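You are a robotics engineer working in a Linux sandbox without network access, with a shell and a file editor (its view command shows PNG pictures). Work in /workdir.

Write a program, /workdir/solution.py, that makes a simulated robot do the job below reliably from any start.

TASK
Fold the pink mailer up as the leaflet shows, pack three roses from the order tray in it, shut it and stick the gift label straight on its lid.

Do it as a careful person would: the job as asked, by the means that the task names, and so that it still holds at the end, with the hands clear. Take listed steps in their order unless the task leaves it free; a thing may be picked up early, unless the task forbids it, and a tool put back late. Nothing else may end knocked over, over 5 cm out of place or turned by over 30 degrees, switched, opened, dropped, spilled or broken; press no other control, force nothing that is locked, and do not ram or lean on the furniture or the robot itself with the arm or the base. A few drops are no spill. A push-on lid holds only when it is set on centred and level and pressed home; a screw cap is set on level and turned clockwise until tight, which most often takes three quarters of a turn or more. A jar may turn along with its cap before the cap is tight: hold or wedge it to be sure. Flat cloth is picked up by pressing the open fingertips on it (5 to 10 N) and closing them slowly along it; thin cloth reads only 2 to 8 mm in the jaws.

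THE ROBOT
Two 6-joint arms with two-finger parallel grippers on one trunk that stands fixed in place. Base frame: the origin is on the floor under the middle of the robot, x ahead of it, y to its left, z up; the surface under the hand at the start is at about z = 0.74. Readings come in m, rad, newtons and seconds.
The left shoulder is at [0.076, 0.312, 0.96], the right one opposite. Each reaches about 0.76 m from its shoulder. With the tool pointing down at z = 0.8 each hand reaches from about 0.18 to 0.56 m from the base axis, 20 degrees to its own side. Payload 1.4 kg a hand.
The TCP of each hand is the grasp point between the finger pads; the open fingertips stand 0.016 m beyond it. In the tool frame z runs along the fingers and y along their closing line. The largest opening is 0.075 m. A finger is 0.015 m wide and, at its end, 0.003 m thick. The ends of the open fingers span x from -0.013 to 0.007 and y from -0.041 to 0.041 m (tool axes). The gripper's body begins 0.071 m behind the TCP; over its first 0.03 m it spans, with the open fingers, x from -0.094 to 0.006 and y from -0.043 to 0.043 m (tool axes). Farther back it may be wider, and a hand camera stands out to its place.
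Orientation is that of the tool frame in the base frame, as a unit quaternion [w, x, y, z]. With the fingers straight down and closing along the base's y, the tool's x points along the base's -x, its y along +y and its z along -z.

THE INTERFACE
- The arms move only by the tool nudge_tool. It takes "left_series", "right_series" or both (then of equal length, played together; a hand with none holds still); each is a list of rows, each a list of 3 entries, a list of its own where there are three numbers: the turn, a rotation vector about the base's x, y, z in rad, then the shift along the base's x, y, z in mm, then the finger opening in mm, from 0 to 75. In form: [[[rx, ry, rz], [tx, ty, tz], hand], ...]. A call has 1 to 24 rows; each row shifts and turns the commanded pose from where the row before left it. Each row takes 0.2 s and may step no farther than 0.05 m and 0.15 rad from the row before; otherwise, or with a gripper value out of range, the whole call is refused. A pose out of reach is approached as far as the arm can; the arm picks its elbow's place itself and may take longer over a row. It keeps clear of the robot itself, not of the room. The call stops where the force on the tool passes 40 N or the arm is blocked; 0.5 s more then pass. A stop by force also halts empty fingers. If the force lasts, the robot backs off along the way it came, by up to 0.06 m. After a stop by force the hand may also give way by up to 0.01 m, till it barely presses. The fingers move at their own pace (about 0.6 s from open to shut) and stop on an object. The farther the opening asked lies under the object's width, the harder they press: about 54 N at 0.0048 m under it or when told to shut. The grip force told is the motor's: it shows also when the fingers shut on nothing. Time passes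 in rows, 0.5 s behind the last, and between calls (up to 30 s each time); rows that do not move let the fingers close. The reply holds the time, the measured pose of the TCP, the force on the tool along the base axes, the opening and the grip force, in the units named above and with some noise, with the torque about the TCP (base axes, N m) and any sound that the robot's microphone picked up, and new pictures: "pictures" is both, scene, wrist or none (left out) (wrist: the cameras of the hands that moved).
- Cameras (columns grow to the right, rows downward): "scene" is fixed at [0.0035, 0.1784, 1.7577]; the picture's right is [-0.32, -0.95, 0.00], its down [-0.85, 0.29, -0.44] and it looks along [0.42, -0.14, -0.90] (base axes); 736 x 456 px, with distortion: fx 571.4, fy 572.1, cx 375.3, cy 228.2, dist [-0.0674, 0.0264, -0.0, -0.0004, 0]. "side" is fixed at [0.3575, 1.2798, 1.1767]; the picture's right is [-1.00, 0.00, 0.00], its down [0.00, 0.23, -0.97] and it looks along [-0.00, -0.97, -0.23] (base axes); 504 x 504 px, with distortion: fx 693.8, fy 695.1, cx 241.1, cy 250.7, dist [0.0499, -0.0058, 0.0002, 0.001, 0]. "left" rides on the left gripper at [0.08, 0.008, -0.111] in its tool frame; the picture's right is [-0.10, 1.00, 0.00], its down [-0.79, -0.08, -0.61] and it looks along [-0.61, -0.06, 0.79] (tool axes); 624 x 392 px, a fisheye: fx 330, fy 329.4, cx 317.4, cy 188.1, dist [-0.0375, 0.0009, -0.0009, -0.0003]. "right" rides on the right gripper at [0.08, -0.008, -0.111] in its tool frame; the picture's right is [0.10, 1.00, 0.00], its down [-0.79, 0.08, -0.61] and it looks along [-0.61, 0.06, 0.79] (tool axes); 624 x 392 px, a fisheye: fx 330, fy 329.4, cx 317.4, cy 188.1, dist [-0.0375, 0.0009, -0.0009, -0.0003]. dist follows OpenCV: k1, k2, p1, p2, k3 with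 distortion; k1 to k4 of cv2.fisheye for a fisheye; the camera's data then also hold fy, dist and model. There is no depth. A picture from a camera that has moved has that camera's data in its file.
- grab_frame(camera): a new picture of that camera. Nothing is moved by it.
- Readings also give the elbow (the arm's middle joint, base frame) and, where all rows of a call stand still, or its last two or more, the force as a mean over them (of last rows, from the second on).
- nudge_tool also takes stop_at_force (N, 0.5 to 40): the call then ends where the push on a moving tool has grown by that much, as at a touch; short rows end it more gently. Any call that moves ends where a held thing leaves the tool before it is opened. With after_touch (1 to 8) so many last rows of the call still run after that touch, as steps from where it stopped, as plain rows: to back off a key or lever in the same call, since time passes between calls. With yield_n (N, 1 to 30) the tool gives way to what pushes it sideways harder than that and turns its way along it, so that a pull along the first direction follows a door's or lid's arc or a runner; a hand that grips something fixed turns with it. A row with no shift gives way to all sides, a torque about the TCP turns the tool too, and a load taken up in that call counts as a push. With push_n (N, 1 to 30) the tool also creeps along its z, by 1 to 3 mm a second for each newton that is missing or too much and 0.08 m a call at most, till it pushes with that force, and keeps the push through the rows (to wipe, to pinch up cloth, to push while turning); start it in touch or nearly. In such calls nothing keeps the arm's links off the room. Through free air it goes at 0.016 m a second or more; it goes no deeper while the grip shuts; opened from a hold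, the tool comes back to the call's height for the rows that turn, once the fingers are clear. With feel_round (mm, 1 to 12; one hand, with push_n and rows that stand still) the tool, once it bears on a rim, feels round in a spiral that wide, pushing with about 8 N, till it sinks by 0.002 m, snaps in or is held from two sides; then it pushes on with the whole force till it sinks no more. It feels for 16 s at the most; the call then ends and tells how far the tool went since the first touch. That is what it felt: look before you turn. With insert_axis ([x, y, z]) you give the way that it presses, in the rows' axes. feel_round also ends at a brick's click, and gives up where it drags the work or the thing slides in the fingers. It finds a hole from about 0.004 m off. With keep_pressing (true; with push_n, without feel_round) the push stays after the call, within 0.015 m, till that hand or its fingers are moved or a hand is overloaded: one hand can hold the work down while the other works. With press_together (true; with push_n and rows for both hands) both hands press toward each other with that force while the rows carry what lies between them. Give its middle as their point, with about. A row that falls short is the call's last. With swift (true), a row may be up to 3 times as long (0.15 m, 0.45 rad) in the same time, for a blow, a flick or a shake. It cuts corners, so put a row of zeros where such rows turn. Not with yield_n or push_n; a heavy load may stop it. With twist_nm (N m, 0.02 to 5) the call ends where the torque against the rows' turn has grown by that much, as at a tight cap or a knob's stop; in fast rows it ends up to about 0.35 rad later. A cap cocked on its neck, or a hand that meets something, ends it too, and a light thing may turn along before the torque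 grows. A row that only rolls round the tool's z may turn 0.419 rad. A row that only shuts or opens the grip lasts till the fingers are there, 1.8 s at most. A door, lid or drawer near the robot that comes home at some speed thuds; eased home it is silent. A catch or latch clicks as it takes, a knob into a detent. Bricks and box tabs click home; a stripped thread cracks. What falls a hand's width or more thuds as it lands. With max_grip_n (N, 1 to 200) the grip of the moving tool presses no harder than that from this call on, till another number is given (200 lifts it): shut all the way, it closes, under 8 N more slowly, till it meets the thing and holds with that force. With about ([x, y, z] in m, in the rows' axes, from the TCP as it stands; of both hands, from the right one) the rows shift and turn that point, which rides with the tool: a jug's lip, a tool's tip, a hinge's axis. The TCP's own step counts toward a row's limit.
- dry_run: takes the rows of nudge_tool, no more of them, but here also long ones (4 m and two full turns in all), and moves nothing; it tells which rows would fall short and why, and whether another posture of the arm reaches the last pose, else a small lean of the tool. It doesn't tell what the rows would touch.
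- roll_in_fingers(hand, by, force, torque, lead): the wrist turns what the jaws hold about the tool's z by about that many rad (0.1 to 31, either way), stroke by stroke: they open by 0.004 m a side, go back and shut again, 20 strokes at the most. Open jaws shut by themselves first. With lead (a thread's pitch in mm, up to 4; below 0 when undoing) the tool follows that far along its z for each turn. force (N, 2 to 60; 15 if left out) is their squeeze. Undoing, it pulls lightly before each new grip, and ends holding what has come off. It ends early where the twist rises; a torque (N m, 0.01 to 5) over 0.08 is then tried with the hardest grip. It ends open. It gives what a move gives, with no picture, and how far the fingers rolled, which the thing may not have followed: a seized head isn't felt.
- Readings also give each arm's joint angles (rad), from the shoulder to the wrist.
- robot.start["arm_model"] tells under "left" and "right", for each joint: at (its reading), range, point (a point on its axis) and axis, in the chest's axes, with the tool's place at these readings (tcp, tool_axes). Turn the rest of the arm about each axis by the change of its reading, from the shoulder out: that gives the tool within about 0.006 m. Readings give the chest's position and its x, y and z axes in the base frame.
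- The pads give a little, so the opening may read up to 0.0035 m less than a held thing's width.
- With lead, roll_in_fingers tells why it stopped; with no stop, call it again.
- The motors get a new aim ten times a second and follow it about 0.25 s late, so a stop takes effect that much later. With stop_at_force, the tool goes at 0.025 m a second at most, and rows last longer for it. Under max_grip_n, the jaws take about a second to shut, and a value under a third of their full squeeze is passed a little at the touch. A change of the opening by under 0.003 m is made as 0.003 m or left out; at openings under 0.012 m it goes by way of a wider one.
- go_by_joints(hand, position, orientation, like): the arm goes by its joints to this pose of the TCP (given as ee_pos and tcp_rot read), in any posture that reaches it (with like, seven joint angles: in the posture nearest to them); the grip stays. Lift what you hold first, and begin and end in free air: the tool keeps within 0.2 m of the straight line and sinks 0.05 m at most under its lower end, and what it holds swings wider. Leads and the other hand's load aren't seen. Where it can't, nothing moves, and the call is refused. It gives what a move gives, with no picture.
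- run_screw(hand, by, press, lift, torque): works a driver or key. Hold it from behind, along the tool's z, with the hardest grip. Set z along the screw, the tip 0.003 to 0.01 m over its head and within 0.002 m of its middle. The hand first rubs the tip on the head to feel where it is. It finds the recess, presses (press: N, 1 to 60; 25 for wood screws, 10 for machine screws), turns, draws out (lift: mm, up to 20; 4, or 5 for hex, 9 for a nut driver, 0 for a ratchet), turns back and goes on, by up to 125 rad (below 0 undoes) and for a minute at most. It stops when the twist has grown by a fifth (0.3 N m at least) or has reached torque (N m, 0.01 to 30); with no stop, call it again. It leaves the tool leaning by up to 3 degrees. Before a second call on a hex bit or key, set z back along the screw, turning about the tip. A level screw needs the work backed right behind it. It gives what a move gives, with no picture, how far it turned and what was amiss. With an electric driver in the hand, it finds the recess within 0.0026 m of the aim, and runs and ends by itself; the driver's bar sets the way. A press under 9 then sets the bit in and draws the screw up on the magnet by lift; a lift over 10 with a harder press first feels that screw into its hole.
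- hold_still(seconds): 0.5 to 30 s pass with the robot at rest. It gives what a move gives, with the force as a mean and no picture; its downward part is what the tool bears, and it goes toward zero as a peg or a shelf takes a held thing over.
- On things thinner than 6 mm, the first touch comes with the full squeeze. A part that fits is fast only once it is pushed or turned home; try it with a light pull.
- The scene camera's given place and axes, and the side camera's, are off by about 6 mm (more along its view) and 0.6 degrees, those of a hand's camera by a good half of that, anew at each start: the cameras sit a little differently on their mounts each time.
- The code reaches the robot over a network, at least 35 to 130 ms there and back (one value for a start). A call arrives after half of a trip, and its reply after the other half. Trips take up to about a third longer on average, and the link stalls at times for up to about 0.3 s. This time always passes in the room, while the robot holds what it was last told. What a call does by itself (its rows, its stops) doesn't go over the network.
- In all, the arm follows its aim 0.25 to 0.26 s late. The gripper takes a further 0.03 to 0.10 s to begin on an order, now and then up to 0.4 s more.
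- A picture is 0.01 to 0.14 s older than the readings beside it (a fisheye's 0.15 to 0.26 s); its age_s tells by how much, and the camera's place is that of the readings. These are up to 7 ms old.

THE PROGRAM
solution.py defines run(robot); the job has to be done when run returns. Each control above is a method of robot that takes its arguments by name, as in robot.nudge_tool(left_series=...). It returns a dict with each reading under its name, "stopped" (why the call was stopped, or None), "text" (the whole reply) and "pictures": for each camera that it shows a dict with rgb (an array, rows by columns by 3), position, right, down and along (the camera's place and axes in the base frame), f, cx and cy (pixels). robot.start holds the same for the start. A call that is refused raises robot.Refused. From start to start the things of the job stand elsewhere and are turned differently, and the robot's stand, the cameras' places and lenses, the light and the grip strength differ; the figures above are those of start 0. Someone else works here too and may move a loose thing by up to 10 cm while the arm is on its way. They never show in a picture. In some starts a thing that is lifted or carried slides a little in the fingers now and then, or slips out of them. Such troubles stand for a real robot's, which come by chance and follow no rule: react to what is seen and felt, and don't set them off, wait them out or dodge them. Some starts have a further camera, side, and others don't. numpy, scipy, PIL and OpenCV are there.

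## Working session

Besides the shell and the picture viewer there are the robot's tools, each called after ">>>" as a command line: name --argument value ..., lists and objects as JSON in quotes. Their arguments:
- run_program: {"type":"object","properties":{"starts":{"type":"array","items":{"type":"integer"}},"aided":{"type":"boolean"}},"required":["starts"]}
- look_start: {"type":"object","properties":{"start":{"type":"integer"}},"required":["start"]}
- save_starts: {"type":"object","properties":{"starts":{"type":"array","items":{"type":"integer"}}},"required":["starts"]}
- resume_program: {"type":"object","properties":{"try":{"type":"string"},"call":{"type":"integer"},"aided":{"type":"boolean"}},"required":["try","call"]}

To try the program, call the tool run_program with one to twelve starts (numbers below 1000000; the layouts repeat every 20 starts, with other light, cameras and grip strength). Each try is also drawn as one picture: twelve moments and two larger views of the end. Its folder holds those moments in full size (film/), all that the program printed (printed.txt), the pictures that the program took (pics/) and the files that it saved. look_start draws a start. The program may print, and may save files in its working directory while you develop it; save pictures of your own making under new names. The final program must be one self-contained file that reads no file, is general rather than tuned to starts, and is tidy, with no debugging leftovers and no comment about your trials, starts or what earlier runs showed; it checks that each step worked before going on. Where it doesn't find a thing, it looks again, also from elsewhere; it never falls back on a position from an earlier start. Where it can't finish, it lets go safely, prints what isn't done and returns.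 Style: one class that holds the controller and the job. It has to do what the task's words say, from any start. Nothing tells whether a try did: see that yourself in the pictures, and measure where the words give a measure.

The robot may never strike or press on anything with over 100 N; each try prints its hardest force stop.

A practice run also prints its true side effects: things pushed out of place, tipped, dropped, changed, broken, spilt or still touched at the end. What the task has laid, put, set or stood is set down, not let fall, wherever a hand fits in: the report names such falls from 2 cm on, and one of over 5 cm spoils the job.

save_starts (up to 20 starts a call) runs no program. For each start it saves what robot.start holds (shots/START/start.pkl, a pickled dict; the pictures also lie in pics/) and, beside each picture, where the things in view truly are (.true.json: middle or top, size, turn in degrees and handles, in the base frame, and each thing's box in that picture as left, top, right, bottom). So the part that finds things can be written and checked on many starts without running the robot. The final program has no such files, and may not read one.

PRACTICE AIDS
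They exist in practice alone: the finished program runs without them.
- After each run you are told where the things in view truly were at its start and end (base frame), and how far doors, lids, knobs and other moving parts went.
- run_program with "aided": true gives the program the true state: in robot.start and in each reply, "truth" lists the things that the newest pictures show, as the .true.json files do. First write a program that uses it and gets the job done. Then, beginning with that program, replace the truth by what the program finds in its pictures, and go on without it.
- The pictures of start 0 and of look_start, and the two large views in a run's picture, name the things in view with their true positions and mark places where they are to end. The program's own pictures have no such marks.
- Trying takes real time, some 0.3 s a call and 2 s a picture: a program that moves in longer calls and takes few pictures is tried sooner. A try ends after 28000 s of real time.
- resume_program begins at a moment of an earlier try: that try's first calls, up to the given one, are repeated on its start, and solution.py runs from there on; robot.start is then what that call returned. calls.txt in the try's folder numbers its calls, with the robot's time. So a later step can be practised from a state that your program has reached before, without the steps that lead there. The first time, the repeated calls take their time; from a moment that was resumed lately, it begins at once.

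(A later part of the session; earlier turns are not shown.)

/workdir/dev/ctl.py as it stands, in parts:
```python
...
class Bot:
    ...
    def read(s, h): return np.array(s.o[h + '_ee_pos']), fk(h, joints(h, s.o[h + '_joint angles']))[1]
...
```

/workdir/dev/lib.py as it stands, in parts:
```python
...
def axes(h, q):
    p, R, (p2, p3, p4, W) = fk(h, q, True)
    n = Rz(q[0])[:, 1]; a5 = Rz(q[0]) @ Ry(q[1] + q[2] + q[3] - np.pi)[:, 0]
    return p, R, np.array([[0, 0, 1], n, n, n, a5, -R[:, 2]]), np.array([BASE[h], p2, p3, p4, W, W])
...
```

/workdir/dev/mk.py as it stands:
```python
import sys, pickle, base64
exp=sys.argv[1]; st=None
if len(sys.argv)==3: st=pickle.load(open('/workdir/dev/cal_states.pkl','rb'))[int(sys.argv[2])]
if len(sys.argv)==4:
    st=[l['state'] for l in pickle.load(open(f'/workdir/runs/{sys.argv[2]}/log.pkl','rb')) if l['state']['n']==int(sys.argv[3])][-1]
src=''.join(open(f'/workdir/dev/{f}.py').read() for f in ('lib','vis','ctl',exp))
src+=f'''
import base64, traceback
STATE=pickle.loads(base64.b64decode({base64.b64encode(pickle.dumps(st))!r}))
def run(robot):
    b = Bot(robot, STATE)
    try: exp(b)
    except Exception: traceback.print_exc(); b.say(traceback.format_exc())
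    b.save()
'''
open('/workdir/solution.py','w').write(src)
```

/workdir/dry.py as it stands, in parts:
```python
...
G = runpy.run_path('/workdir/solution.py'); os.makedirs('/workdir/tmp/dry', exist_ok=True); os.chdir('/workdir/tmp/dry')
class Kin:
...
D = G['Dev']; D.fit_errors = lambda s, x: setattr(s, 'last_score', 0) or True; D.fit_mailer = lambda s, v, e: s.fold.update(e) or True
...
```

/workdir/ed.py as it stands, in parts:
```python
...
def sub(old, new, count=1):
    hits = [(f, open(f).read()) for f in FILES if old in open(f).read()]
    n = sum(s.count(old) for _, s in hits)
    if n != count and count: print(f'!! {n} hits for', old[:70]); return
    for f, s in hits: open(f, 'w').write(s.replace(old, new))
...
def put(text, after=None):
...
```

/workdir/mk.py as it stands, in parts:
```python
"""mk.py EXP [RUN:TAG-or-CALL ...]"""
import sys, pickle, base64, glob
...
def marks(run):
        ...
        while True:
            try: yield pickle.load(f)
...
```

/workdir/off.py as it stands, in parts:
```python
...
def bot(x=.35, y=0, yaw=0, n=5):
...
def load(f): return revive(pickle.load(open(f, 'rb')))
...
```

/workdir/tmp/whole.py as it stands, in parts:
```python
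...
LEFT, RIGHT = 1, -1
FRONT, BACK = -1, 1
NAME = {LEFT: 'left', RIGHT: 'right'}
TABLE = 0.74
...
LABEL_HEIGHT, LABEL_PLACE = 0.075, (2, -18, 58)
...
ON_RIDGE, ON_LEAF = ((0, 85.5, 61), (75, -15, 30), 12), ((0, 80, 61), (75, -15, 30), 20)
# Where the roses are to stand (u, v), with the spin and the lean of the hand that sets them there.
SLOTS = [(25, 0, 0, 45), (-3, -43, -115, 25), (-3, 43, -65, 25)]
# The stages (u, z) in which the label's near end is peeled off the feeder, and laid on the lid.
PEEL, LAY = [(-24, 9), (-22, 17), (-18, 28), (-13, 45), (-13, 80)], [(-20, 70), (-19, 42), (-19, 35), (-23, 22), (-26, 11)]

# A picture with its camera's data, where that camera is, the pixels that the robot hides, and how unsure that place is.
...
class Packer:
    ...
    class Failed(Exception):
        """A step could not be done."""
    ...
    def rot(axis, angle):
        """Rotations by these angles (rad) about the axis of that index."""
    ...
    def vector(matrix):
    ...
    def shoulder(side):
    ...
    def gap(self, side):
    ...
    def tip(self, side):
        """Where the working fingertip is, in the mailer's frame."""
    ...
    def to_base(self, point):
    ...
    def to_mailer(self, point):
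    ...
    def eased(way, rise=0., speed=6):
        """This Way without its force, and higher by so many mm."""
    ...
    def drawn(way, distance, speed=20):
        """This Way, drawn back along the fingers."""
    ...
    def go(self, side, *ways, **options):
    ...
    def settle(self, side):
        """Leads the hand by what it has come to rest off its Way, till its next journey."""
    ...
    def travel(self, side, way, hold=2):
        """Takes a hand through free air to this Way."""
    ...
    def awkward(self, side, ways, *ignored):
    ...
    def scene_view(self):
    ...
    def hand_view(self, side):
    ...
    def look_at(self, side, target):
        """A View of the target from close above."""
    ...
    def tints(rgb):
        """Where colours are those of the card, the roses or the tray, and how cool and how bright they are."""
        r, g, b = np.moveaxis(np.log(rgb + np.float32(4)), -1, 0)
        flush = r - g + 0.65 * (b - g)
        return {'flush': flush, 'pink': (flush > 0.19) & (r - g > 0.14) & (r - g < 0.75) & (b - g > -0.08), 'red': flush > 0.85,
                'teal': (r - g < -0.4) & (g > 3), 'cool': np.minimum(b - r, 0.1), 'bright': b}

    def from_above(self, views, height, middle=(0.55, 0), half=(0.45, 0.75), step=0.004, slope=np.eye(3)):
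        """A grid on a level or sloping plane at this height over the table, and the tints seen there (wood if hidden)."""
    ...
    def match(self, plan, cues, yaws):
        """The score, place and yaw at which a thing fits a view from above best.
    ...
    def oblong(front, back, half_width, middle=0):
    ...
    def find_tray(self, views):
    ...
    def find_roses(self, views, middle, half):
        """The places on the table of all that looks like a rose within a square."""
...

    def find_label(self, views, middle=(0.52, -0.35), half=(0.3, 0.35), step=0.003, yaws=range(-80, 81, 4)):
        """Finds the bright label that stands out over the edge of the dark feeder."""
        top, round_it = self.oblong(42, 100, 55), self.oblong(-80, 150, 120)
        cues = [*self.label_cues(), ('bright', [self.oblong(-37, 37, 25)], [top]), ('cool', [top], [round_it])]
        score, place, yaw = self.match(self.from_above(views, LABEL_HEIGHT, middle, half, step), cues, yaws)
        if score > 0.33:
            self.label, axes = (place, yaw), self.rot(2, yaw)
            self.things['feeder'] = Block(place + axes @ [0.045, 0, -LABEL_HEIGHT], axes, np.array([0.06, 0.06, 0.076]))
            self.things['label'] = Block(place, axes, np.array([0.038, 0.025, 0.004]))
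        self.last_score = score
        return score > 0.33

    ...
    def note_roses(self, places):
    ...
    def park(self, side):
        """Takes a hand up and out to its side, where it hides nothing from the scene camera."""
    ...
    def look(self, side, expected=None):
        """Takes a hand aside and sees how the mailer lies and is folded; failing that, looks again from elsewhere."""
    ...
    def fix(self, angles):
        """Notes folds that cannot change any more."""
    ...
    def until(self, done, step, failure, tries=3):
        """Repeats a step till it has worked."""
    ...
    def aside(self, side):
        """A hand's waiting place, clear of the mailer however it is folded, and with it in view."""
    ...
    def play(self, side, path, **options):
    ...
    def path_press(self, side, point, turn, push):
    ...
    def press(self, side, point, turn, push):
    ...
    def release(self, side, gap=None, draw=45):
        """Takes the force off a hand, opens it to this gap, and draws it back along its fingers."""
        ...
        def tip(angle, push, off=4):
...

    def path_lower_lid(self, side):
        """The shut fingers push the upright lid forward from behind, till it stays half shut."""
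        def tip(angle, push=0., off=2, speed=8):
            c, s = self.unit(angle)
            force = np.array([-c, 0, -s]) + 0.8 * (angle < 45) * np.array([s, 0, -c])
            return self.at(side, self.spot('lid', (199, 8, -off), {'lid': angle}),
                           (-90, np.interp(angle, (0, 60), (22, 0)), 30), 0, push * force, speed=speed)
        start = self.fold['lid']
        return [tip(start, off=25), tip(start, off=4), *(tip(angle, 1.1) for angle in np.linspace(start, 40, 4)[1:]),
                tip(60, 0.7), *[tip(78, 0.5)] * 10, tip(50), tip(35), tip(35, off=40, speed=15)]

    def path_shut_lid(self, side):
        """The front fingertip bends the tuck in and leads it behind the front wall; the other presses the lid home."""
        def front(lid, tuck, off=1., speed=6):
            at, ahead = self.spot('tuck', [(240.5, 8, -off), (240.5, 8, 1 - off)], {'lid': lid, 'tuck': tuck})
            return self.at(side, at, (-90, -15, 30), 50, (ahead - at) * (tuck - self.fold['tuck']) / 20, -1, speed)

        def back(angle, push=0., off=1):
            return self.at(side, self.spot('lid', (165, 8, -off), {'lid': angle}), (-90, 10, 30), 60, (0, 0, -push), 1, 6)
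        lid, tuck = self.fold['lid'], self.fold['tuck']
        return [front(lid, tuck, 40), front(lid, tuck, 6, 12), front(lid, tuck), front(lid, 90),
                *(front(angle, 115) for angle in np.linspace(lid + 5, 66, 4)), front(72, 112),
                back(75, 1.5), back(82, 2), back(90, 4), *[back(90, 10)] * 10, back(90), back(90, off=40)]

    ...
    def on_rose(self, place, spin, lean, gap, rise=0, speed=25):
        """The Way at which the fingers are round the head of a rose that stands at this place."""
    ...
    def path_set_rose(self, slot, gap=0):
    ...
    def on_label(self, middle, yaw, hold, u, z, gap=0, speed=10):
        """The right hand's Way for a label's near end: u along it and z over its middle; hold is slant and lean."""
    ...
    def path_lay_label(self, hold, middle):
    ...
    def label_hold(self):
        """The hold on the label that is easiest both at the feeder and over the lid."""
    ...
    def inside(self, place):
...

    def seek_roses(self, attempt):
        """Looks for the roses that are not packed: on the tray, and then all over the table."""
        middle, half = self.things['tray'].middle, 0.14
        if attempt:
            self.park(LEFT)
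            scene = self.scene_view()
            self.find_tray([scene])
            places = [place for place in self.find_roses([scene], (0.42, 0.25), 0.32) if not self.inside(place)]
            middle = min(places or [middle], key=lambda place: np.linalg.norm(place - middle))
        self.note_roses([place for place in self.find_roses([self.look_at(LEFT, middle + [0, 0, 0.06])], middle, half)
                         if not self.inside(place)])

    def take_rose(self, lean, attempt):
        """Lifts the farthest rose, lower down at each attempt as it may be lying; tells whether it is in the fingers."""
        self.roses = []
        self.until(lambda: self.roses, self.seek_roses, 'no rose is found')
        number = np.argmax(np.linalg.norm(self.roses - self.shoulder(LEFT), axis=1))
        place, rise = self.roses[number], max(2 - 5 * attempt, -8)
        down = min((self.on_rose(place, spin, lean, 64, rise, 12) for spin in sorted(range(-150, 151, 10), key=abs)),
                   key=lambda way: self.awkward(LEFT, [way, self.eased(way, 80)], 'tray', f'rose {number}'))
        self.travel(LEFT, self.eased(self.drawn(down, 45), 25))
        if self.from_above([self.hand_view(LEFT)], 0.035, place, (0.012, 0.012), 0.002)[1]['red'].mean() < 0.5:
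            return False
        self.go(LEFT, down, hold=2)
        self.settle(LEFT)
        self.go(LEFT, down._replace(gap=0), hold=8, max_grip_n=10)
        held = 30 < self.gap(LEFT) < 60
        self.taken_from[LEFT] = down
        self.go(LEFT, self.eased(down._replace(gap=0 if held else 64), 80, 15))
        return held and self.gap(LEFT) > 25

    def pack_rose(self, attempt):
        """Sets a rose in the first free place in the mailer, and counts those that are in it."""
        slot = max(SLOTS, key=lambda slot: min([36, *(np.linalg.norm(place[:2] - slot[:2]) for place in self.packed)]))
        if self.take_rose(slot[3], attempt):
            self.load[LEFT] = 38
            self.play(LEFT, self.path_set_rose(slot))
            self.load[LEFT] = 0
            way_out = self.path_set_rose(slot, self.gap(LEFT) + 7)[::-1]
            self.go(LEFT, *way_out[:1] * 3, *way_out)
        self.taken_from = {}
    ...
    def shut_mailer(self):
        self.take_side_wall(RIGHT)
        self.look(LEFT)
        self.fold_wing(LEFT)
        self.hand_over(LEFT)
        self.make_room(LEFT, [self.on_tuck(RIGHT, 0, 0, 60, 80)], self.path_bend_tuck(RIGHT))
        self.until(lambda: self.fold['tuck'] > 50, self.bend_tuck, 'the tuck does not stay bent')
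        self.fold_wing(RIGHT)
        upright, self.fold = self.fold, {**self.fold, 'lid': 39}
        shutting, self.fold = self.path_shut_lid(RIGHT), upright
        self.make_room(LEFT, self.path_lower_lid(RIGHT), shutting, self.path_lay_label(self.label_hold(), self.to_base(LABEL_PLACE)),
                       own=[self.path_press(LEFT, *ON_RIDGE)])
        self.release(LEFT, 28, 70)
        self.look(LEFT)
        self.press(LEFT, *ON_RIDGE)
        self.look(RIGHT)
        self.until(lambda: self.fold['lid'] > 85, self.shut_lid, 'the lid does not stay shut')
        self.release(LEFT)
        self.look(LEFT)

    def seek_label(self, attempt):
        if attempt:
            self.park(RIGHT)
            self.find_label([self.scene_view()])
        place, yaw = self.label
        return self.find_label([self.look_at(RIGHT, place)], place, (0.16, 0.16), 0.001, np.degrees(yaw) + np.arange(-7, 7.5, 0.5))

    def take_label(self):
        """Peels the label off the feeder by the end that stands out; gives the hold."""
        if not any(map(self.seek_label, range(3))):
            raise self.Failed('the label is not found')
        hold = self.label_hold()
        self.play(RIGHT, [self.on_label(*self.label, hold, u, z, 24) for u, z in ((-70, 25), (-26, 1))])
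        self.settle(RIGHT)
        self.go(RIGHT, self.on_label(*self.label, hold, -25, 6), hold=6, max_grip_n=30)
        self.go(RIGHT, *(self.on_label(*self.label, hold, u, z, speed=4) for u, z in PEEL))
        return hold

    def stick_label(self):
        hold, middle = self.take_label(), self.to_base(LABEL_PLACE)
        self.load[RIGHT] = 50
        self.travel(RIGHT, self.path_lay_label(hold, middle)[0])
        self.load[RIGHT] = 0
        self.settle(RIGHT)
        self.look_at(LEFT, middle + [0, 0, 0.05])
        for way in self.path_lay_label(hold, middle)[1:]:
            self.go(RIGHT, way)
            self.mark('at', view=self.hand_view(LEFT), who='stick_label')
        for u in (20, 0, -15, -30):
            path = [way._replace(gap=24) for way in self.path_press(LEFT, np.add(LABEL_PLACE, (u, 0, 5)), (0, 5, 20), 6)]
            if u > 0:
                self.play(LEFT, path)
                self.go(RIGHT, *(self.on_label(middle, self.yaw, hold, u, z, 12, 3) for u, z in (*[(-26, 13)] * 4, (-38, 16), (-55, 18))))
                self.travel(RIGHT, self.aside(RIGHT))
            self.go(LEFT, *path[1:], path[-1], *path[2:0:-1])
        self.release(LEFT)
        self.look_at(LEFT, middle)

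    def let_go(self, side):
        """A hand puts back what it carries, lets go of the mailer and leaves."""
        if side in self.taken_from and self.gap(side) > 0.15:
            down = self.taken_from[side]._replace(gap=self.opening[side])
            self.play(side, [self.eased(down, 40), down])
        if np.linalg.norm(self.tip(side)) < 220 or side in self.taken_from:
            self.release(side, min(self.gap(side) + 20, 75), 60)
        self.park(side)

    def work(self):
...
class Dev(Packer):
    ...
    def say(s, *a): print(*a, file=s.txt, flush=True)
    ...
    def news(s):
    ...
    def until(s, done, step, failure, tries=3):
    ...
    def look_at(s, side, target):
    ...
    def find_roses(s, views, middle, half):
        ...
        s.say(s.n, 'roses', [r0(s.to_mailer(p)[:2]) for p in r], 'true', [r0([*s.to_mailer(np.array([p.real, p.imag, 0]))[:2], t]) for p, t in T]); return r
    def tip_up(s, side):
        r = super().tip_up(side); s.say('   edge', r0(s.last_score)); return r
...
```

View /workdir/tmp/a.png

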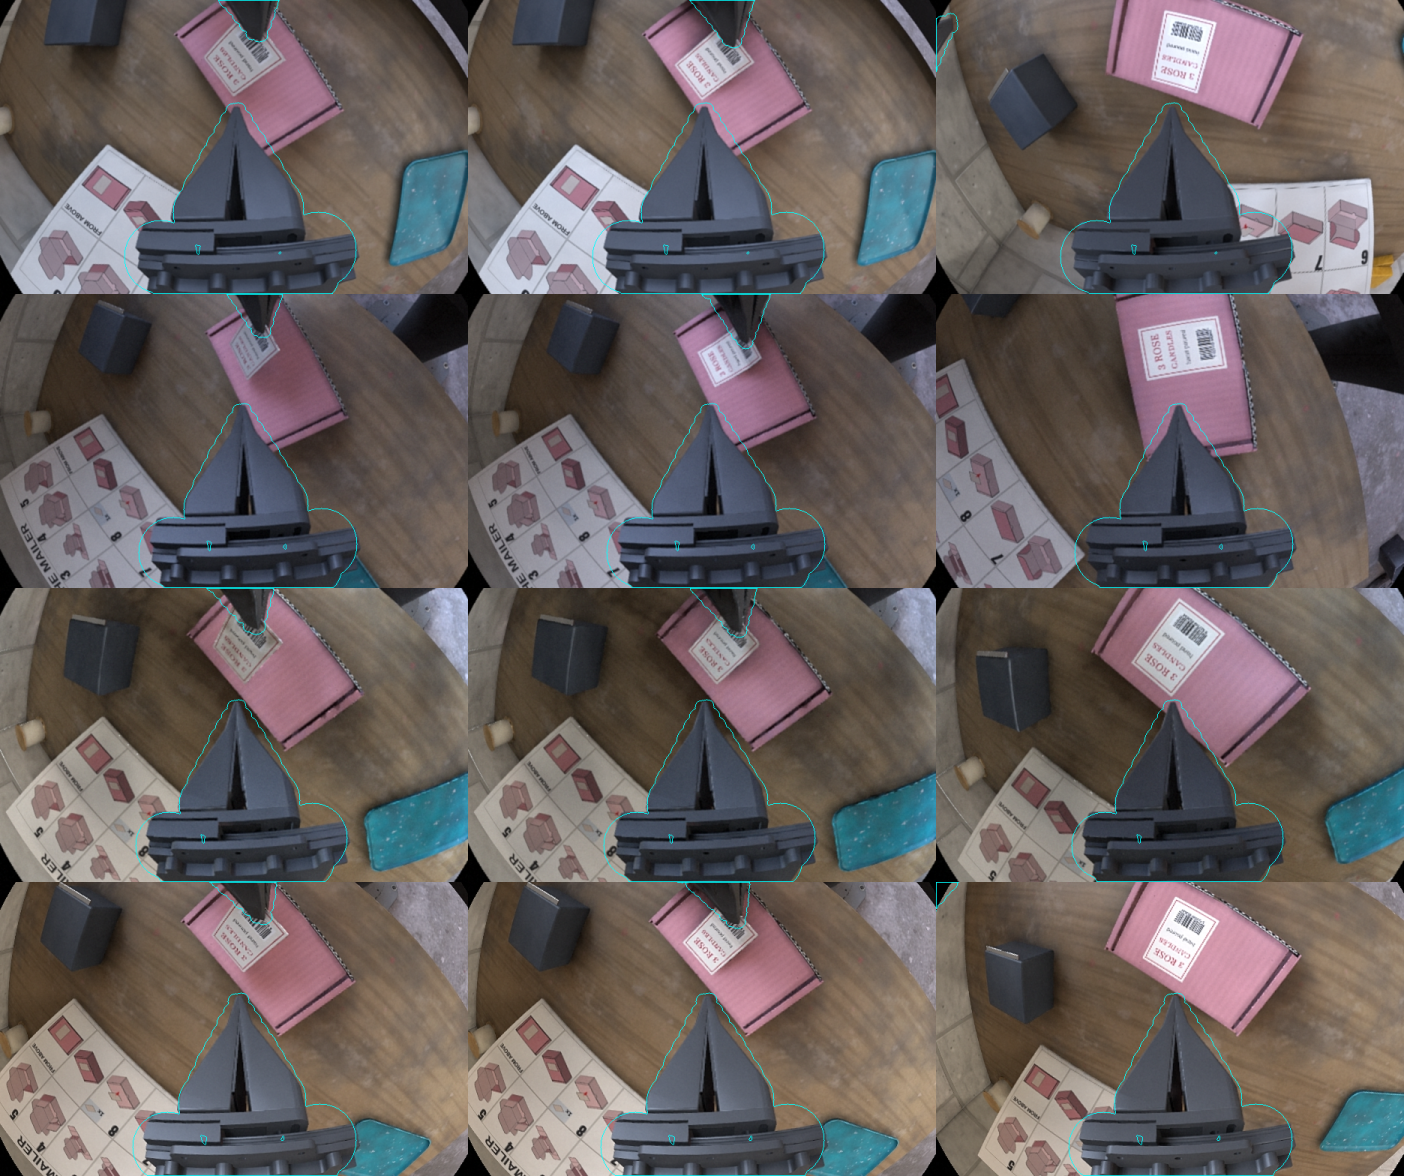

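```bash
cd /workdir && cat > tmp/e.py <<'EOF'
from ed import *
sub("""'red': flush > 0.85,
                'teal': (r - g < -0.4) & (g > 3), 'cool': np.minimum(b - r, 0.1), 'bright': b}""", """'red': flush > 1.17,
                'teal': (r - g < -0.4) & (g > 3), 'cool': np.minimum(b - r, 0.1), 'bright': b, 'pale': -np.clip(flush, 0.1, 0.4)}""")
sub("and how cool and how bright they are", "and how cool, bright and pale they are")
put('''
    def label_cues(self, tint):
        """The cues of the label's two sides, its far end and its near end."""
        return [*((tint, [self.oblong(-37, 37, 4, 21 * side)], [self.oblong(-37, 37, 4, 29 * side)]) for side in NAME),
                *((tint, [self.oblong(29.5 * end, 37.5 * end, 25)], [self.oblong(37.5 * end, 45.5 * end, 25)])
                  for end in (BACK, FRONT))]
''')
sub("[*self.label_cues(), ", "[*self.label_cues('bright'), ")
put('''
    def label_miss(self, view, rise=0, droop=0):
        """The label's shift (mm) and turn (degrees) from its place on the lid, or from hanging over that; None if unseen."""
        middle, slope = self.to_base(np.add(LABEL_PLACE, (0, 0, rise))), self.rot(2, self.yaw) @ self.rot(1, np.radians(droop))
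        plan = self.from_above([view], middle[2] - TABLE, middle, (0.075, 0.075), 0.001, slope)
        score, place, turn = self.match(plan, self.label_cues('pale')[:3], np.arange(-35, 35, 0.5))
        self.last_score = score
        return (self.to_mailer(place) - self.to_mailer(middle), np.degrees(turn)) if score > 0.08 else None
''', after='find_label')
EOF
PYTHONPATH=. python3 tmp/e.py; cat > tmp/la.py <<'EOF'
from off import *
for r in '21 24 28 30 36 37 39 26'.split():
    fs=sorted(glob.glob(f'tmp/lab/081_start{r}*'))
    for f,a in ((fs[0],1),(fs[5],0)):
        b,m=load(f); v=m['view']
        x=b.label_miss(v,b.tip(RIGHT)[2]-58-16,39) if a else b.label_miss(v)
        print(r,a,x and (x[0]+[2,-18,0],round(x[1],1)),round(b.last_score,2),b.shown.get('label'),b.shown['box'],b.to_mailer(v.position))
EOF
./py tmp/la.py
```

```text
21 1 (array([  5.9, -15. ,  -3.1]), np.float64(0.5)) 0.21 [2,-14,110,2,37] [-2,-1,0] [-18.5  15.8 324.8]
21 0 (array([  5., -13.,   0.]), np.float64(2.0)) 0.23 [3,-13,59,3,3] [-3,-1,0] [-71.   25.7 285.3]
24 1 (array([  2., -15.,   0.]), np.float64(-1.0)) 0.17 [2,-16,112,0,39] [0,-1,0] [-74.9  44.5 343.2]
24 0 (array([  2., -13.,   0.]), np.float64(-2.5)) 0.22 [1,-14,58,-1,3] [0,0,-1] [-57.   29.3 297. ]
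28 1 (array([  7.4, -18. ,  -4.4]), np.float64(0.5)) 0.18 [6,-17,113,0,38] [-1,0,0] [-66.4  20.7 311.8]
28 0 (array([  6., -13.,   0.]), np.float64(0.5)) 0.22 [5,-15,58,1,3] [-1,1,0] [-44.1  16.6 276.4]
30 1 (array([ -7.3, -19. ,   7.6]), np.float64(-0.5)) 0.17 [-1,-20,103,0,44] [-2,1,0] [-53.5  64.4 338.6]
30 0 (array([ -2., -20.,   0.]), np.float64(-1.5)) 0.23 [-3,-19,58,0,3] [-3,0,0] [-16.8   2.  285.2]
36 1 (array([  0.4, -20. ,   1.3]), np.float64(0.5)) 0.21 [1,-20,114,0,39] [0,-1,-1] [-47.6  26.8 314.9]
36 0 (array([  0., -20.,   0.]), np.float64(-1.0)) 0.22 [-2,-21,58,0,3] [-1,0,-1] [-59.1  20.5 263.2]
37 1 (array([  2., -20.,   0.]), np.float64(0.5)) 0.2 [0,-19,112,-1,39] [-1,0,-1] [-32.1   8.7 325.9]
37 0 (array([  3., -18.,   0.]), np.float64(0.5)) 0.23 [1,-18,58,1,3] [-1,0,-1] [-60.3  26.5 296.1]
39 1 (array([  5.1, -18. ,  -2.5]), np.float64(-1.0)) 0.2 [3,-16,112,0,37] [0,0,0] [-23.6  11.7 320.9]
39 0 (array([  3., -14.,   0.]), np.float64(-2.0)) 0.2 [2,-13,58,0,3] [-1,0,0] [-26.3 -14.7 266.7]
26 1 (array([ -3.4, -22. ,   4.4]), np.float64(2.0)) 0.17 None [-1,0,0] [-32.7  32.4 331.7]
26 0 (array([  9., -25.,   0.]), np.float64(2.0)) 0.22 [9,-24,58,2,3] [0,2,1] [-35.5   8.7 276. ]
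```

```bash
cd /workdir && cat > tmp/e.py <<'EOF'
from ed import *
sub("SLOTS = [(25, 0, 0, 45), (-3, -43, -115, 25), (-3, 43, -65, 25)]", "SLOTS = [(27, 0, 0, 45), (-6, -33, -115, 25), (-6, 38, -65, 25)]")
sub("[(-20, 70), (-19, 42)", "[(-20, 62), (-19, 42)")
put('''
    def seek_roses(self, attempt):
        """Finds the roses that are not packed, from afar; the farthest is listed first, and is then seen from close by."""
        self.park(LEFT)
        views = [self.look_at(LEFT, self.things['tray'].middle + [0, 0, 0.13]) if attempt % 2 else self.scene_view()]
        if not attempt % 2:
            self.find_tray(views)
        places = [place for place in self.find_roses(views, self.things['tray'].middle, 0.14 * (1 + attempt)) if not self.inside(place)]
        self.note_roses(sorted(places, key=lambda place: -np.linalg.norm(place - self.shoulder(LEFT))))
        if self.roses:
            close = self.find_roses([self.look_at(LEFT, self.roses[0] + [0, 0, 0.04])], self.roses[0], 0.04)
            self.note_roses(close and close[:1] + self.roses[1:])

    def take_rose(self, lean, attempt):
        """Lifts a rose, lower down at each attempt as it may be lying; tells whether it is in the fingers."""
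        self.roses = []
        self.until(lambda: self.roses, self.seek_roses, 'no rose is found', 4)
        place, rise = self.roses[0], max(2 - 4 * attempt, -8)
        down = min((self.on_rose(place, spin, lean, 64, rise, 12) for spin in sorted(range(-150, 151, 10), key=abs)),
                   key=lambda way: self.awkward(LEFT, [way, self.eased(way, 80)], 'tray', 'rose 0'))
        self.travel(LEFT, self.eased(self.drawn(down, 45), 25))
        if self.from_above([self.hand_view(LEFT)], 0.035, place, (0.012, 0.012), 0.002)[1]['red'].mean() < 0.5:
            return False
        self.go(LEFT, down, hold=2)
        self.settle(LEFT)
        self.go(LEFT, down._replace(gap=0), hold=8, max_grip_n=10)
        held = 30 < self.gap(LEFT) < 60
        self.taken_from[LEFT] = down
        self.go(LEFT, self.eased(down._replace(gap=0 if held else 64), 80, 15))
        return held and self.gap(LEFT) > 25

    def pack_rose(self, attempt):
        """Sets a rose in the first free place in the mailer, and counts those that are in it."""
        slot = max(SLOTS, key=lambda slot: min([32, *(np.linalg.norm(place[:2] - slot[:2]) for place in self.packed)]))
        wanted = len(self.packed)
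        if self.take_rose(slot[3], attempt):
            self.load[LEFT] = 38
            self.play(LEFT, self.path_set_rose(slot))
            self.load[LEFT], wanted = 0, wanted + 1
            way_out = self.path_set_rose(slot, self.gap(LEFT) + 7)[::-1]
            self.go(LEFT, *way_out[:1] * 3, *way_out)
        self.taken_from = {}
        for _ in range(2):
            view = self.look_at(LEFT, self.to_base((0, 0, 90)))
            self.look(LEFT)
            self.packed = [self.to_mailer(place) for place in self.find_roses([view], self.origin, 0.11) if self.inside(place)]
            if len(self.packed) >= wanted:
                break

    def press_lid_home(self, push):
        """The shut fingers press on the lid's front edge; tells whether it goes right down."""
        path = self.path_press(RIGHT, (-36, 8, 59), (-90, 0, 30), push)
        self.go(RIGHT, self.eased(path[0], 18, 20), *path, hold=5)
        down = self.tip(RIGHT)[2] < 68
        self.release(RIGHT, draw=70)
        return down

    def shut_lid(self, _):
        self.press(LEFT, *ON_RIDGE)
        self.look(RIGHT)
        self.until(lambda: self.fold['lid'] > 25, self.lower_lid, 'the lid does not come down')
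        self.play(RIGHT, self.path_shut_lid(RIGHT))
        if not any(map(self.press_lid_home, (7, 11, 15))):
            raise self.Failed('the lid does not go down')
        self.release(LEFT)
        self.travel(LEFT, self.aside(LEFT))
        self.look(RIGHT, SHUT)
''', after='lower_lid')
sub("""        self.press(LEFT, *ON_RIDGE)
        self.look(RIGHT)
        self.until(lambda: self.fold['lid'] > 85, self.shut_lid, 'the lid does not stay shut')
        self.release(LEFT)
        self.look(LEFT)
""", """        self.until(lambda: self.fold['lid'] > 75, self.shut_lid, 'the lid does not stay shut')
        self.fix({**SHUT, ('wall', BACK): 90, ('wall', FRONT): 90})
""")
sub("# Where the roses are to stand", "SHUT = {'lid': 90, 'tuck': 89}\n# Where the roses are to stand")
sub("back(90, 4), *[back(90, 10)] * 10, back(90), back(90, off=40)]", "back(90, 4), *[back(90, 6)] * 3, back(90), back(90, off=50)]")
put('''
    def take_label(self):
        """Peels the label off the feeder by the end that stands out; gives the hold."""
        for attempt in range(3):
            if not any(map(self.seek_label, range(3))):
                break
            hold = self.label_hold()
            self.play(RIGHT, [self.on_label(*self.label, hold, u, z, 24) for u, z in ((-70, 25), (-26, 1))])
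            self.settle(RIGHT)
            self.taken_from[RIGHT] = self.on_label(*self.label, hold, 2 * attempt - 25, 6)
            self.go(RIGHT, self.taken_from[RIGHT], hold=6, max_grip_n=30)
            self.go(RIGHT, *(self.on_label(*self.label, hold, u, z, speed=4) for u, z in PEEL))
            self.load[RIGHT] = 50
            self.travel(RIGHT, self.path_lay_label(hold, self.to_base(LABEL_PLACE))[0])
            self.load[RIGHT] = 0
            aim = self.aim_label(hold)
            if aim:
                return aim
            self.taken_from = {}
        raise self.Failed('the label is not found or does not stay in the fingers')

    def aim_label(self, hold):
        """The hold and the aim at which the label is seen to hang straight over its place; None if it is not seen."""
        middle = self.to_base(LABEL_PLACE)
        self.settle(RIGHT)
        for attempt in range(4):
            view = self.look_at(LEFT, middle + [0, 0, 0.05])
            miss = self.label_miss(view, self.tip(RIGHT)[2] - 74, 39)
            if miss and np.abs(miss[0][:2] / (2, 1)).max() < 4 and abs(miss[1]) < 2.5:
                break
            if miss:
                hold = hold[0] + miss[1], hold[1]
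                middle = middle - self.rot(2, self.yaw) @ [miss[0][0], miss[0][1] - 0.42 * miss[1], 0] / 1000
                self.go(RIGHT, self.path_lay_label(hold, middle)[0], hold=2)
            elif attempt:
                return None
        return hold, middle

    def stick_label(self):
        self.look(LEFT)
        hold, middle = self.take_label()
        self.go(RIGHT, *self.path_lay_label(hold, middle))
        self.taken_from = {}
        for u in (20, 0, -15, -30):
            path = [way._replace(gap=24) for way in self.path_press(LEFT, np.add(LABEL_PLACE, (u, 0, 5)), (0, 5, 20), 6)]
            if u > 0:
                self.play(LEFT, path)
                self.go(RIGHT, *(self.on_label(middle, self.yaw, hold, u, z, 12, 3) for u, z in LEAVE))
                self.travel(RIGHT, self.aside(RIGHT))
            self.go(LEFT, *path[1:], path[-1], *path[2:0:-1])
        self.release(LEFT)
        self.look(LEFT)
        for _ in range(2):
            miss = self.label_miss(self.look_at(LEFT, self.to_base(LABEL_PLACE)))
            if miss and abs(miss[1]) < 6:
                return
        raise self.Failed('the label is not seen straight on the lid')
''', after='seek_label')
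sub("""# The stages (u, z) in which the label's near end is peeled off the feeder, and laid on the lid.
PEEL, LAY = [(-24, 9), (-22, 17), (-18, 28), (-13, 45), (-13, 80)], [(-20, 62), (-19, 42), (-19, 35), (-23, 22), (-26, 11)]
""", """# The stages (u, z) in which the label's near end is peeled off the feeder, laid on the lid, and left there.
PEEL = [(-24, 9), (-22, 17), (-18, 28), (-13, 45), (-13, 80)]
LAY = [(-20, 62), (-19, 42), (-19, 35), (-23, 22), (-26, 11)]
LEAVE = [*[(-26, 13)] * 4, (-38, 16), (-70, 18)]
""")
sub("    def tip_up(s, side):", """    def label_miss(s, view, *a):
        r = super().label_miss(view, *a); s.say(s.n, 'label seen', r and (r[0] + LABEL_PLACE, r[1]), round(float(s.last_score), 2), s.news(), s.shown.get('label')); return r
    def tip_up(s, side):""")
EOF
PYTHONPATH=. python3 tmp/e.py; cat > tmp/t.py <<'EOF'
from off import *
b=bot()
for lean in (45,60,70):
  w0=b.on_label(b.origin,0,(25,lean),0,0); w1=b.on_label(b.origin,0,(35,lean),0,0)
  R=w1.axes@w0.axes.T; slope=b.rot(1,np.radians(39)); print(np.degrees(b.vector(R))@slope, w0.axes.T.round(2))
EOF
./py tmp/t.py; cat dry.py
```

```text
[1.  0.  9.9] [[-0.3  0.9  0.3]
 [ 0.7  0.   0.7]
 [ 0.6  0.4 -0.6]]
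[-1.6  0.   9.9] [[-0.4  0.9  0.2]
 [ 0.5  0.   0.9]
 [ 0.8  0.4 -0.5]]
[-3.3 -0.   9.5] [[-0.4  0.9  0.1]
 [ 0.3  0.   0.9]
 [ 0.8  0.4 -0.3]]
"""dry.py [START]: runs solution.py on a kinematic stand-in (start pictures only)"""
import sys, os, pickle, json, glob, runpy, numpy as np
n = int(sys.argv[1]) if len(sys.argv) > 1 else 12
G = runpy.run_path('/workdir/solution.py'); os.makedirs('/workdir/tmp/dry', exist_ok=True); os.chdir('/workdir/tmp/dry')
class Kin:
    class Refused(Exception): pass
    def __init__(s):
        s.start = pickle.load(open(f'/workdir/shots/{n}/start.pkl', 'rb'))
        j = json.load(open(glob.glob(f'/workdir/shots/{n}/pics/*scene.true.json')[0])); s.start['truth'] = j['things'] if isinstance(j, dict) else j
        s.p = G['Packer'](s); s.now = dict(s.start); s.cmd = dict(s.p.command)
    def grab_frame(s, camera): return dict(pictures=s.now['pictures'], text='', truth=s.now['truth'])
    def hold_still(s, seconds): return dict(s.now)
    def nudge_tool(s, **kw):
        for h, name in G['NAME'].items():
            for r, t, g in kw.get(name + '_series', []):
                assert np.linalg.norm(r) <= .15 and np.linalg.norm(t) <= 50 and 0 <= g <= 75
                s.cmd[h] = s.cmd[h][0] + np.array(t) / 1000, s.p.matrix(r) @ s.cmd[h][1]
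                q = s.p.solve(h, *s.cmd[h]); s.now[name + '_finger_gap'] = max(g, 2.5) / 1000; s.now[name + '_ee_pos'] = s.cmd[h][0]; s.now['t'] += .2
                s.now[name + '_joint angles'] = [-h * q[0], q[1], 0, q[2], q[3], h * q[4] + np.pi / 2, h * q[5]]
        s.now['text'] = 't: '; s.now['t'] += .6; return dict(s.now)
D = G['Dev']; D.fit_errors = lambda s, x: setattr(s, 'last_score', 0) or True; D.fit_mailer = lambda s, v, e: s.fold.update(e) or True
_s = D.survey; D.survey = lambda s, v: _s(s, v[:1]) or 1
_g = G['Packer'].grip; G['Packer'].grip = lambda s, *a, **k: _g(s, *a[:2], 0, 99)
_r = G['Packer'].lock_side_wall; G['Packer'].lock_side_wall = lambda s, *a: (_r(s, *a), setattr(s, 'clicks', 2))
G['Packer'].pack_rose = (lambda f: lambda s, a: (n := len(s.packed), f(s, a), setattr(s, 'packed', [np.array(x[:3]) for x in G['SLOTS'][:n + 1]])))(G['Packer'].pack_rose); G['Packer'].take_rose = (lambda f: lambda s, *l: f(s, *l) or 1)(G['Packer'].take_rose)
G['Packer'].look_at = (lambda f: lambda s, *a: (f(s, *a), s.scene_view()._replace(hidden=np.zeros((456, 736), bool)))[1])(G['Packer'].look_at)
G['run'](Kin()); print(open('log.txt').read()[-int(os.environ.get('T', 1500)):])
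```

```bash
cd /workdir && sed -i 's/hold = hold\[0\] + miss\[1\], hold\[1\]/hold = hold[0] - miss[1], hold[1]/' src/g_job.py && python3 - <<'EOF'
s=open('/workdir/dry.py').read()
s=s.replace("G['run'](Kin())","_m = iter([(np.array([3., 6, 0]), 5.), *[(np.zeros(3), 0.)] * 9]); D.label_miss = lambda s, *a: (G['Packer'].label_miss(s, *a), next(_m))[1]\nG['run'](Kin())")
open('/workdir/dry.py','w').write(s)
EOF
python3 mk.py y2 && time T=2500 python3 dry.py 12
```

```text
33,23,-25] F=[0,1,0] g=2.5 box=[38,62,-28]
499 play r [73,-23,197] d=[-1,2,2] F=[0,1,0] g=60.0 
500 grip r [73,-23,197] d=[-1,2,2] F=[0,1,0] g=2.5 
501 bend_tuck r [97,-27,146] d=[1,-2,0] F=[0,1,0] g=2.5 
503 bend_tuck r [76,-27,181] d=[0,-2,0] F=[0,1,0] g=2.5 
504 release r [45,-55,216] d=[-2,-2,-2] F=[0,1,0] g=40.0 
place [413,-59,-4] [385,-90,-14] [1481,14]
512 hold_down l [-108,141,-30] d=[-7,6,-4] F=[0,1,0] g=2.5 
513 slide l [-107,117,-29] d=[-5,0,-4] F=[0,1,0] g=2.5 
514 hold_down l [-129,148,-45] d=[-23,15,-16] F=[0,1,0] g=2.5 box=[46,105,-18]
522 play r [73,-106,115] d=[-1,2,-1] F=[0,1,0] g=50.0 
523 grip r [73,-106,115] d=[-1,2,-1] F=[0,1,0] g=2.5 
525 bend_wing r [54,-103,119] d=[-1,-2,-1] F=[0,1,0] g=2.5 
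526 release r [35,-147,184] d=[-1,-1,0] F=[0,1,0] g=30.0 
535 play r [70,-39,107] d=[-2,1,-1] F=[0,1,0] g=2.5 
537 pinch_wing r [74,-172,107] d=[0,-1,-1] F=[0,1,0] g=70.0 
place [385,-90,-14] [380,-86,-17] [598,337]
545 hold_down l [-134,152,-48] d=[-4,4,-3] F=[0,1,0] g=2.5 
546 slide l [-130,162,-48] d=[-2,5,-2] F=[0,1,0] g=2.5 
547 hold_down l [-148,164,-60] d=[-16,11,-12] F=[0,1,0] g=2.5 box=[47,105,-15]
554 release l [-143,160,22] d=[0,1,1] F=[0,1,0] g=28.0 
562 play l [-1,84,68] d=[-1,-1,-1] F=[0,1,0] g=2.5 
563 press l [-44,113,2] d=[-44,27,-59] F=[0,1,0] g=2.5 
572 play r [54,-9,155] d=[1,-1,0] F=[0,1,0] g=2.5 
581 play r [13,-9,117] d=[1,-1,1] F=[0,1,0] g=60.0 
582 press_lid_home r [-52,-32,39] d=[-16,-24,-20] F=[0,1,0] g=2.5 
583 release r [-36,-45,120] d=[0,-2,0] F=[0,1,0] g=2.5 
584 release l [-12,109,99] d=[-1,2,1] F=[0,1,0] g=2.5 
===== shut_mailer 591 886.8000000000573
603 play r [204,-187,74] d=[-2,2,-2] F=[0,1,0] g=24.0 
604 take_label r [206,-187,83] d=[-1,2,2] F=[0,1,0] g=2.5 
605 take_label r [218,-186,157] d=[-1,2,2] F=[0,1,0] g=2.5 
607 settle r [-16,-18,122] d=[2,0,2] F=[0,1,0] g=2.5 
612 aim_label r [-20,-21,122] d=[1,1,2] F=[0,1,0] g=2.5 
617 stick_label r [-25,-19,73] d=[2,2,4] F=[0,1,0] g=2.5 
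619 play l [14,-7,35] d=[-8,11,-28] F=[0,1,0] g=24.0 
620 stick_label r [-65,-14,84] d=[6,8,8] F=[0,1,0] g=12.0 
623 stick_label l [20,-19,70] d=[-2,-1,-1] F=[0,1,0] g=24.0 
624 stick_label l [1,-19,70] d=[-1,-1,-1] F=[0,1,0] g=24.0 
625 stick_label l [-13,-20,74] d=[0,-2,3] F=[0,1,0] g=24.0 
626 stick_label l [-28,-20,74] d=[0,-2,3] F=[0,1,0] g=24.0 
627 release l [-23,-1,116] d=[2,2,3] F=[0,1,0] g=24.0 
===== stick_label 637 957.2000000000705
638 release l [25,42,167] d=[1,2,-1] F=[0,1,0] g=22.5 
end t 970.200000000073 cpu 35

real	0m32.052s
user	0m32.939s
sys	0m1.783s
```

```bash
cd /workdir && cat > exp/l1.py <<'EOF'
class Exp(Dev):
    def press(s, *a):
        if s.skip: s.skip = 0
        else: super().press(*a)
    def exp(s):
        s.watch = s.skip = 1
        s.until(lambda: s.fold['lid'] > 75, s.shut_lid, 'the lid does not stay shut')
        s.fix({**SHUT, ('wall', BACK): 90, ('wall', FRONT): 90})
        s.stick_label()
EOF
python3 mk.py l1 081_start26:612
```

```text
081_start26 call 612 lower_lid
```

>>> resume_program --try "081_start26" --call 612 --aided true

```text
start 26: the program ran to its end; ended at 1383 s after 60 calls; force stops 0; side effects: none; picture: runs/085_start26/film.png
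truly, at the start (base frame, m): pink mailer middle [0.313, -0.102, 0.741], turned -105.0 degrees; rose middle [0.439, 0.246, 0.769], turned -149.0 degrees; pink mailer inside top [0.317, -0.103, 0.743], turned -105.0 degrees; rose middle [0.37, 0.277, 0.769], turned -79.0 degrees; rose middle [0.376, 0.353, 0.769], turned -9.0 degrees; gift label middle [0.389, -0.422, 0.815], turned -112.0 degrees; pink mailer front wall middle [0.233, -0.08, 0.741], turned to -0.0 degrees (shut 90.0, open 0.0); pink mailer back wall middle [0.393, -0.123, 0.741], turned to -0.0 degrees (shut 90.0, open 0.0); pink mailer left outer wall middle [0.343, 0.012, 0.741], turned to 0.0 degrees (shut 90.0, open 0.0); pink mailer left back ear middle [0.419, -0.017, 0.741], turned to 0.0 degrees (shut 90.0, open 0.0); pink mailer left front ear middle [0.262, 0.024, 0.741], turned to -0.0 degrees (shut 90.0, open 0.0); pink mailer left wall top middle [0.351, 0.042, 0.741], turned to -0.0 degrees (shut 90.0, open 0.0); pink mailer right outer wall middle [0.283, -0.215, 0.741], turned to 0.0 degrees (shut 90.0, open 0.0); pink mailer left inner wall middle [0.359, 0.073, 0.741], turned to -0.0 degrees (shut 90.0, open 0.0); pink mailer right back ear middle [0.363, -0.227, 0.741], turned to 0.0 degrees (shut 90.0, open 0.0); pink mailer right front ear middle [0.207, -0.186, 0.741], turned to -0.0 degrees (shut 90.0, open 0.0)
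truly, at the end (base frame, m): pink mailer middle [0.36, -0.138, 0.741], turned -101.0 degrees; rose middle [0.384, -0.14, 0.768], turned -132.0 degrees; pink mailer inside top [0.364, -0.138, 0.743], turned -101.0 degrees; rose middle [0.339, -0.183, 0.768], turned -50.0 degrees; rose middle [0.359, -0.092, 0.768], turned -155.0 degrees; gift label middle [0.359, -0.155, 0.798], turned -100.0 degrees; pink mailer right wall top middle [0.344, -0.221, 0.799], turned to 80.8 degrees (shut 90.0, open 0.0); pink mailer right outer wall middle [0.344, -0.224, 0.77], turned to 89.6 degrees (shut 90.0, open 0.0); pink mailer right inner wall middle [0.345, -0.218, 0.772], turned to 98.4 degrees (shut 90.0, open 0.0); pink mailer right lid wing middle [0.347, -0.211, 0.776], turned to 96.8 degrees (shut 90.0, open 0.0); pink mailer right back ear middle [0.374, -0.227, 0.768], turned to 89.5 degrees (shut 90.0, open 0.0); label feeder middle [0.431, -0.439, 0.777], turned -111.0 degrees; pink mailer lid middle [0.361, -0.138, 0.796], turned to 91.3 degrees (shut 90.0, open 0.0); pink mailer front wall middle [0.307, -0.127, 0.77], turned to 89.2 degrees (shut 90.0, open 0.0); pink mailer tuck flap middle [0.31, -0.128, 0.769], turned to 88.3 degrees (shut 90.0, open 0.0); pink mailer back wall middle [0.413, -0.147, 0.77], turned to 91.3 degrees (shut 90.0, open 0.0)
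truly, parts that move: pink mailer front wall turns from 90 (shut) to 0 (open) degrees: -0 at the start, -0.4 to 89.7 on the way, 89.2 at the end; pink mailer back wall turns from 90 (shut) to 0 (open) degrees: -0 at the start, -0 to 161.5 on the way, 91.3 at the end; pink mailer left outer wall turns from 90 (shut) to 0 (open) degrees: 0 at the start, -0.1 to 90.4 on the way, 89.6 at the end; pink mailer left back ear turns from 90 (shut) to 0 (open) degrees: 0 at the start, -75.4 to 145.9 on the way, 89.5 at the end; pink mailer left front ear turns from 90 (shut) to 0 (open) degrees: -0 at the start, -0 to 167.5 on the way, 89.6 at the end; pink mailer left wall top turns from 90 (shut) to 0 (open) degrees: -0 at the start, -0 to 98 on the way, 81.3 at the end; pink mailer right outer wall turns from 90 (shut) to 0 (open) degrees: 0 at the start, -0.1 to 90.4 on the way, 89.6 at the end; pink mailer left inner wall turns from 90 (shut) to 0 (open) degrees: -0 at the start, -0.1 to 110.6 on the way, 97.9 at the end
```

```bash
cd /workdir && ./lg | cut -c1-170
```

```text
085_start26
618 LOOK shut_lid  => ok 0.03/0 [-1,0,0]
621 play r [-4,-5,110] d=[1,3,2] F=[1,-1,-2] g=60.5 box=[3,0,2] fw=89 l=91 label=[94,-270,75,-11,0] tk=88
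622 press_lid_home r [-36,-8,60] d=[0,0,1] F=[1,0,12] g=0.0 bw=92 l=92
623 release r [-35,-44,120] d=[1,-1,0] F=[-1,0,-2] g=0.0 bw=91 fw=88
624 release l [-8,108,99] d=[3,0,0] F=[3,-2,-2] g=0.0 fw=89
626 travel fw=88
631 LOOK shut_lid bw=92 l=90 => ok 0.02/0 l=82 tk=89 [-1,1,0]
637 LOOK stick_label  => ok 0.02/0 [-1,1,0]
638 travel box=[0,1,0] bw=91 fw=89 l=92
641 travel box=[-1,1,0] fw=88 l=91
642 play r [59,-268,78] d=[3,-1,2] F=[-1,2,2] g=24.2 
643 settle r [56,-266,76] d=[0,1,0] F=[0,-1,2] g=24.2 
644 take_label r [59,-265,88] d=[1,3,7] F=[0,-1,0] g=0.4 label=[86,-273,85,-11,2]
645 take_label r [71,-268,158] d=[2,2,3] F=[-1,-1,-2] g=0.4 label=[90,-275,137,-11,48]
646 travel box=[0,1,0] fw=89 l=92 label=[4,-19,100,-1,48]
647 travel label=[3,-19,100,-1,48]
649 label seen (array([ -5.8, -19. ,  64.3]), np.float64(-0.5)) 0.16  [3,-19,100,-1,48]
650 stick_label r [-19,-16,81] d=[5,2,12] F=[-2,-2,8] g=0.4 label=[9,-16,74,0,21]
651 travel label=[9,-16,75,0,21]
652 play l [21,-22,65] d=[-1,-4,2] F=[5,-2,12] g=24.2 label=[8,-16,74,1,35]
653 stick_label r [-68,-20,76] d=[0,-2,0] F=[2,-3,2] g=12.5 l=91 label=[2,-16,61,1,5]
655 travel label=[3,-16,61,1,5]
656 stick_label l [23,-20,71] d=[1,-2,0] F=[-5,4,0] g=24.6 label=[2,-16,58,1,3]
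657 stick_label l [8,-23,76] d=[6,-5,5] F=[-5,4,0] g=24.6 
658 stick_label l [-9,-23,80] d=[4,-5,9] F=[-1,1,0] g=24.6 
659 stick_label l [-30,-18,70] d=[-2,0,-1] F=[2,0,-2] g=24.6 
660 release l [-24,-6,117] d=[0,-3,4] F=[-2,0,-2] g=24.6 
661 travel fw=90 l=92
666 LOOK stick_label  => BAD 0.16/60 [0,1,0]
667 travel l=91
671 travel fw=89
672 LOOK stick_label  => BAD 0.18/60 llw=95 rlw=100 [0,1,0]
EXC Failed('the mailer is not seen as it should be') ['stick_label:1722', 'look:1027']
EXC Failed('the mailer is not seen as it should be') ['stick_label:1862', 'stage:1864', 'stick_label:1722', 'look:1027']
end t 1382.4 cpu 41
```

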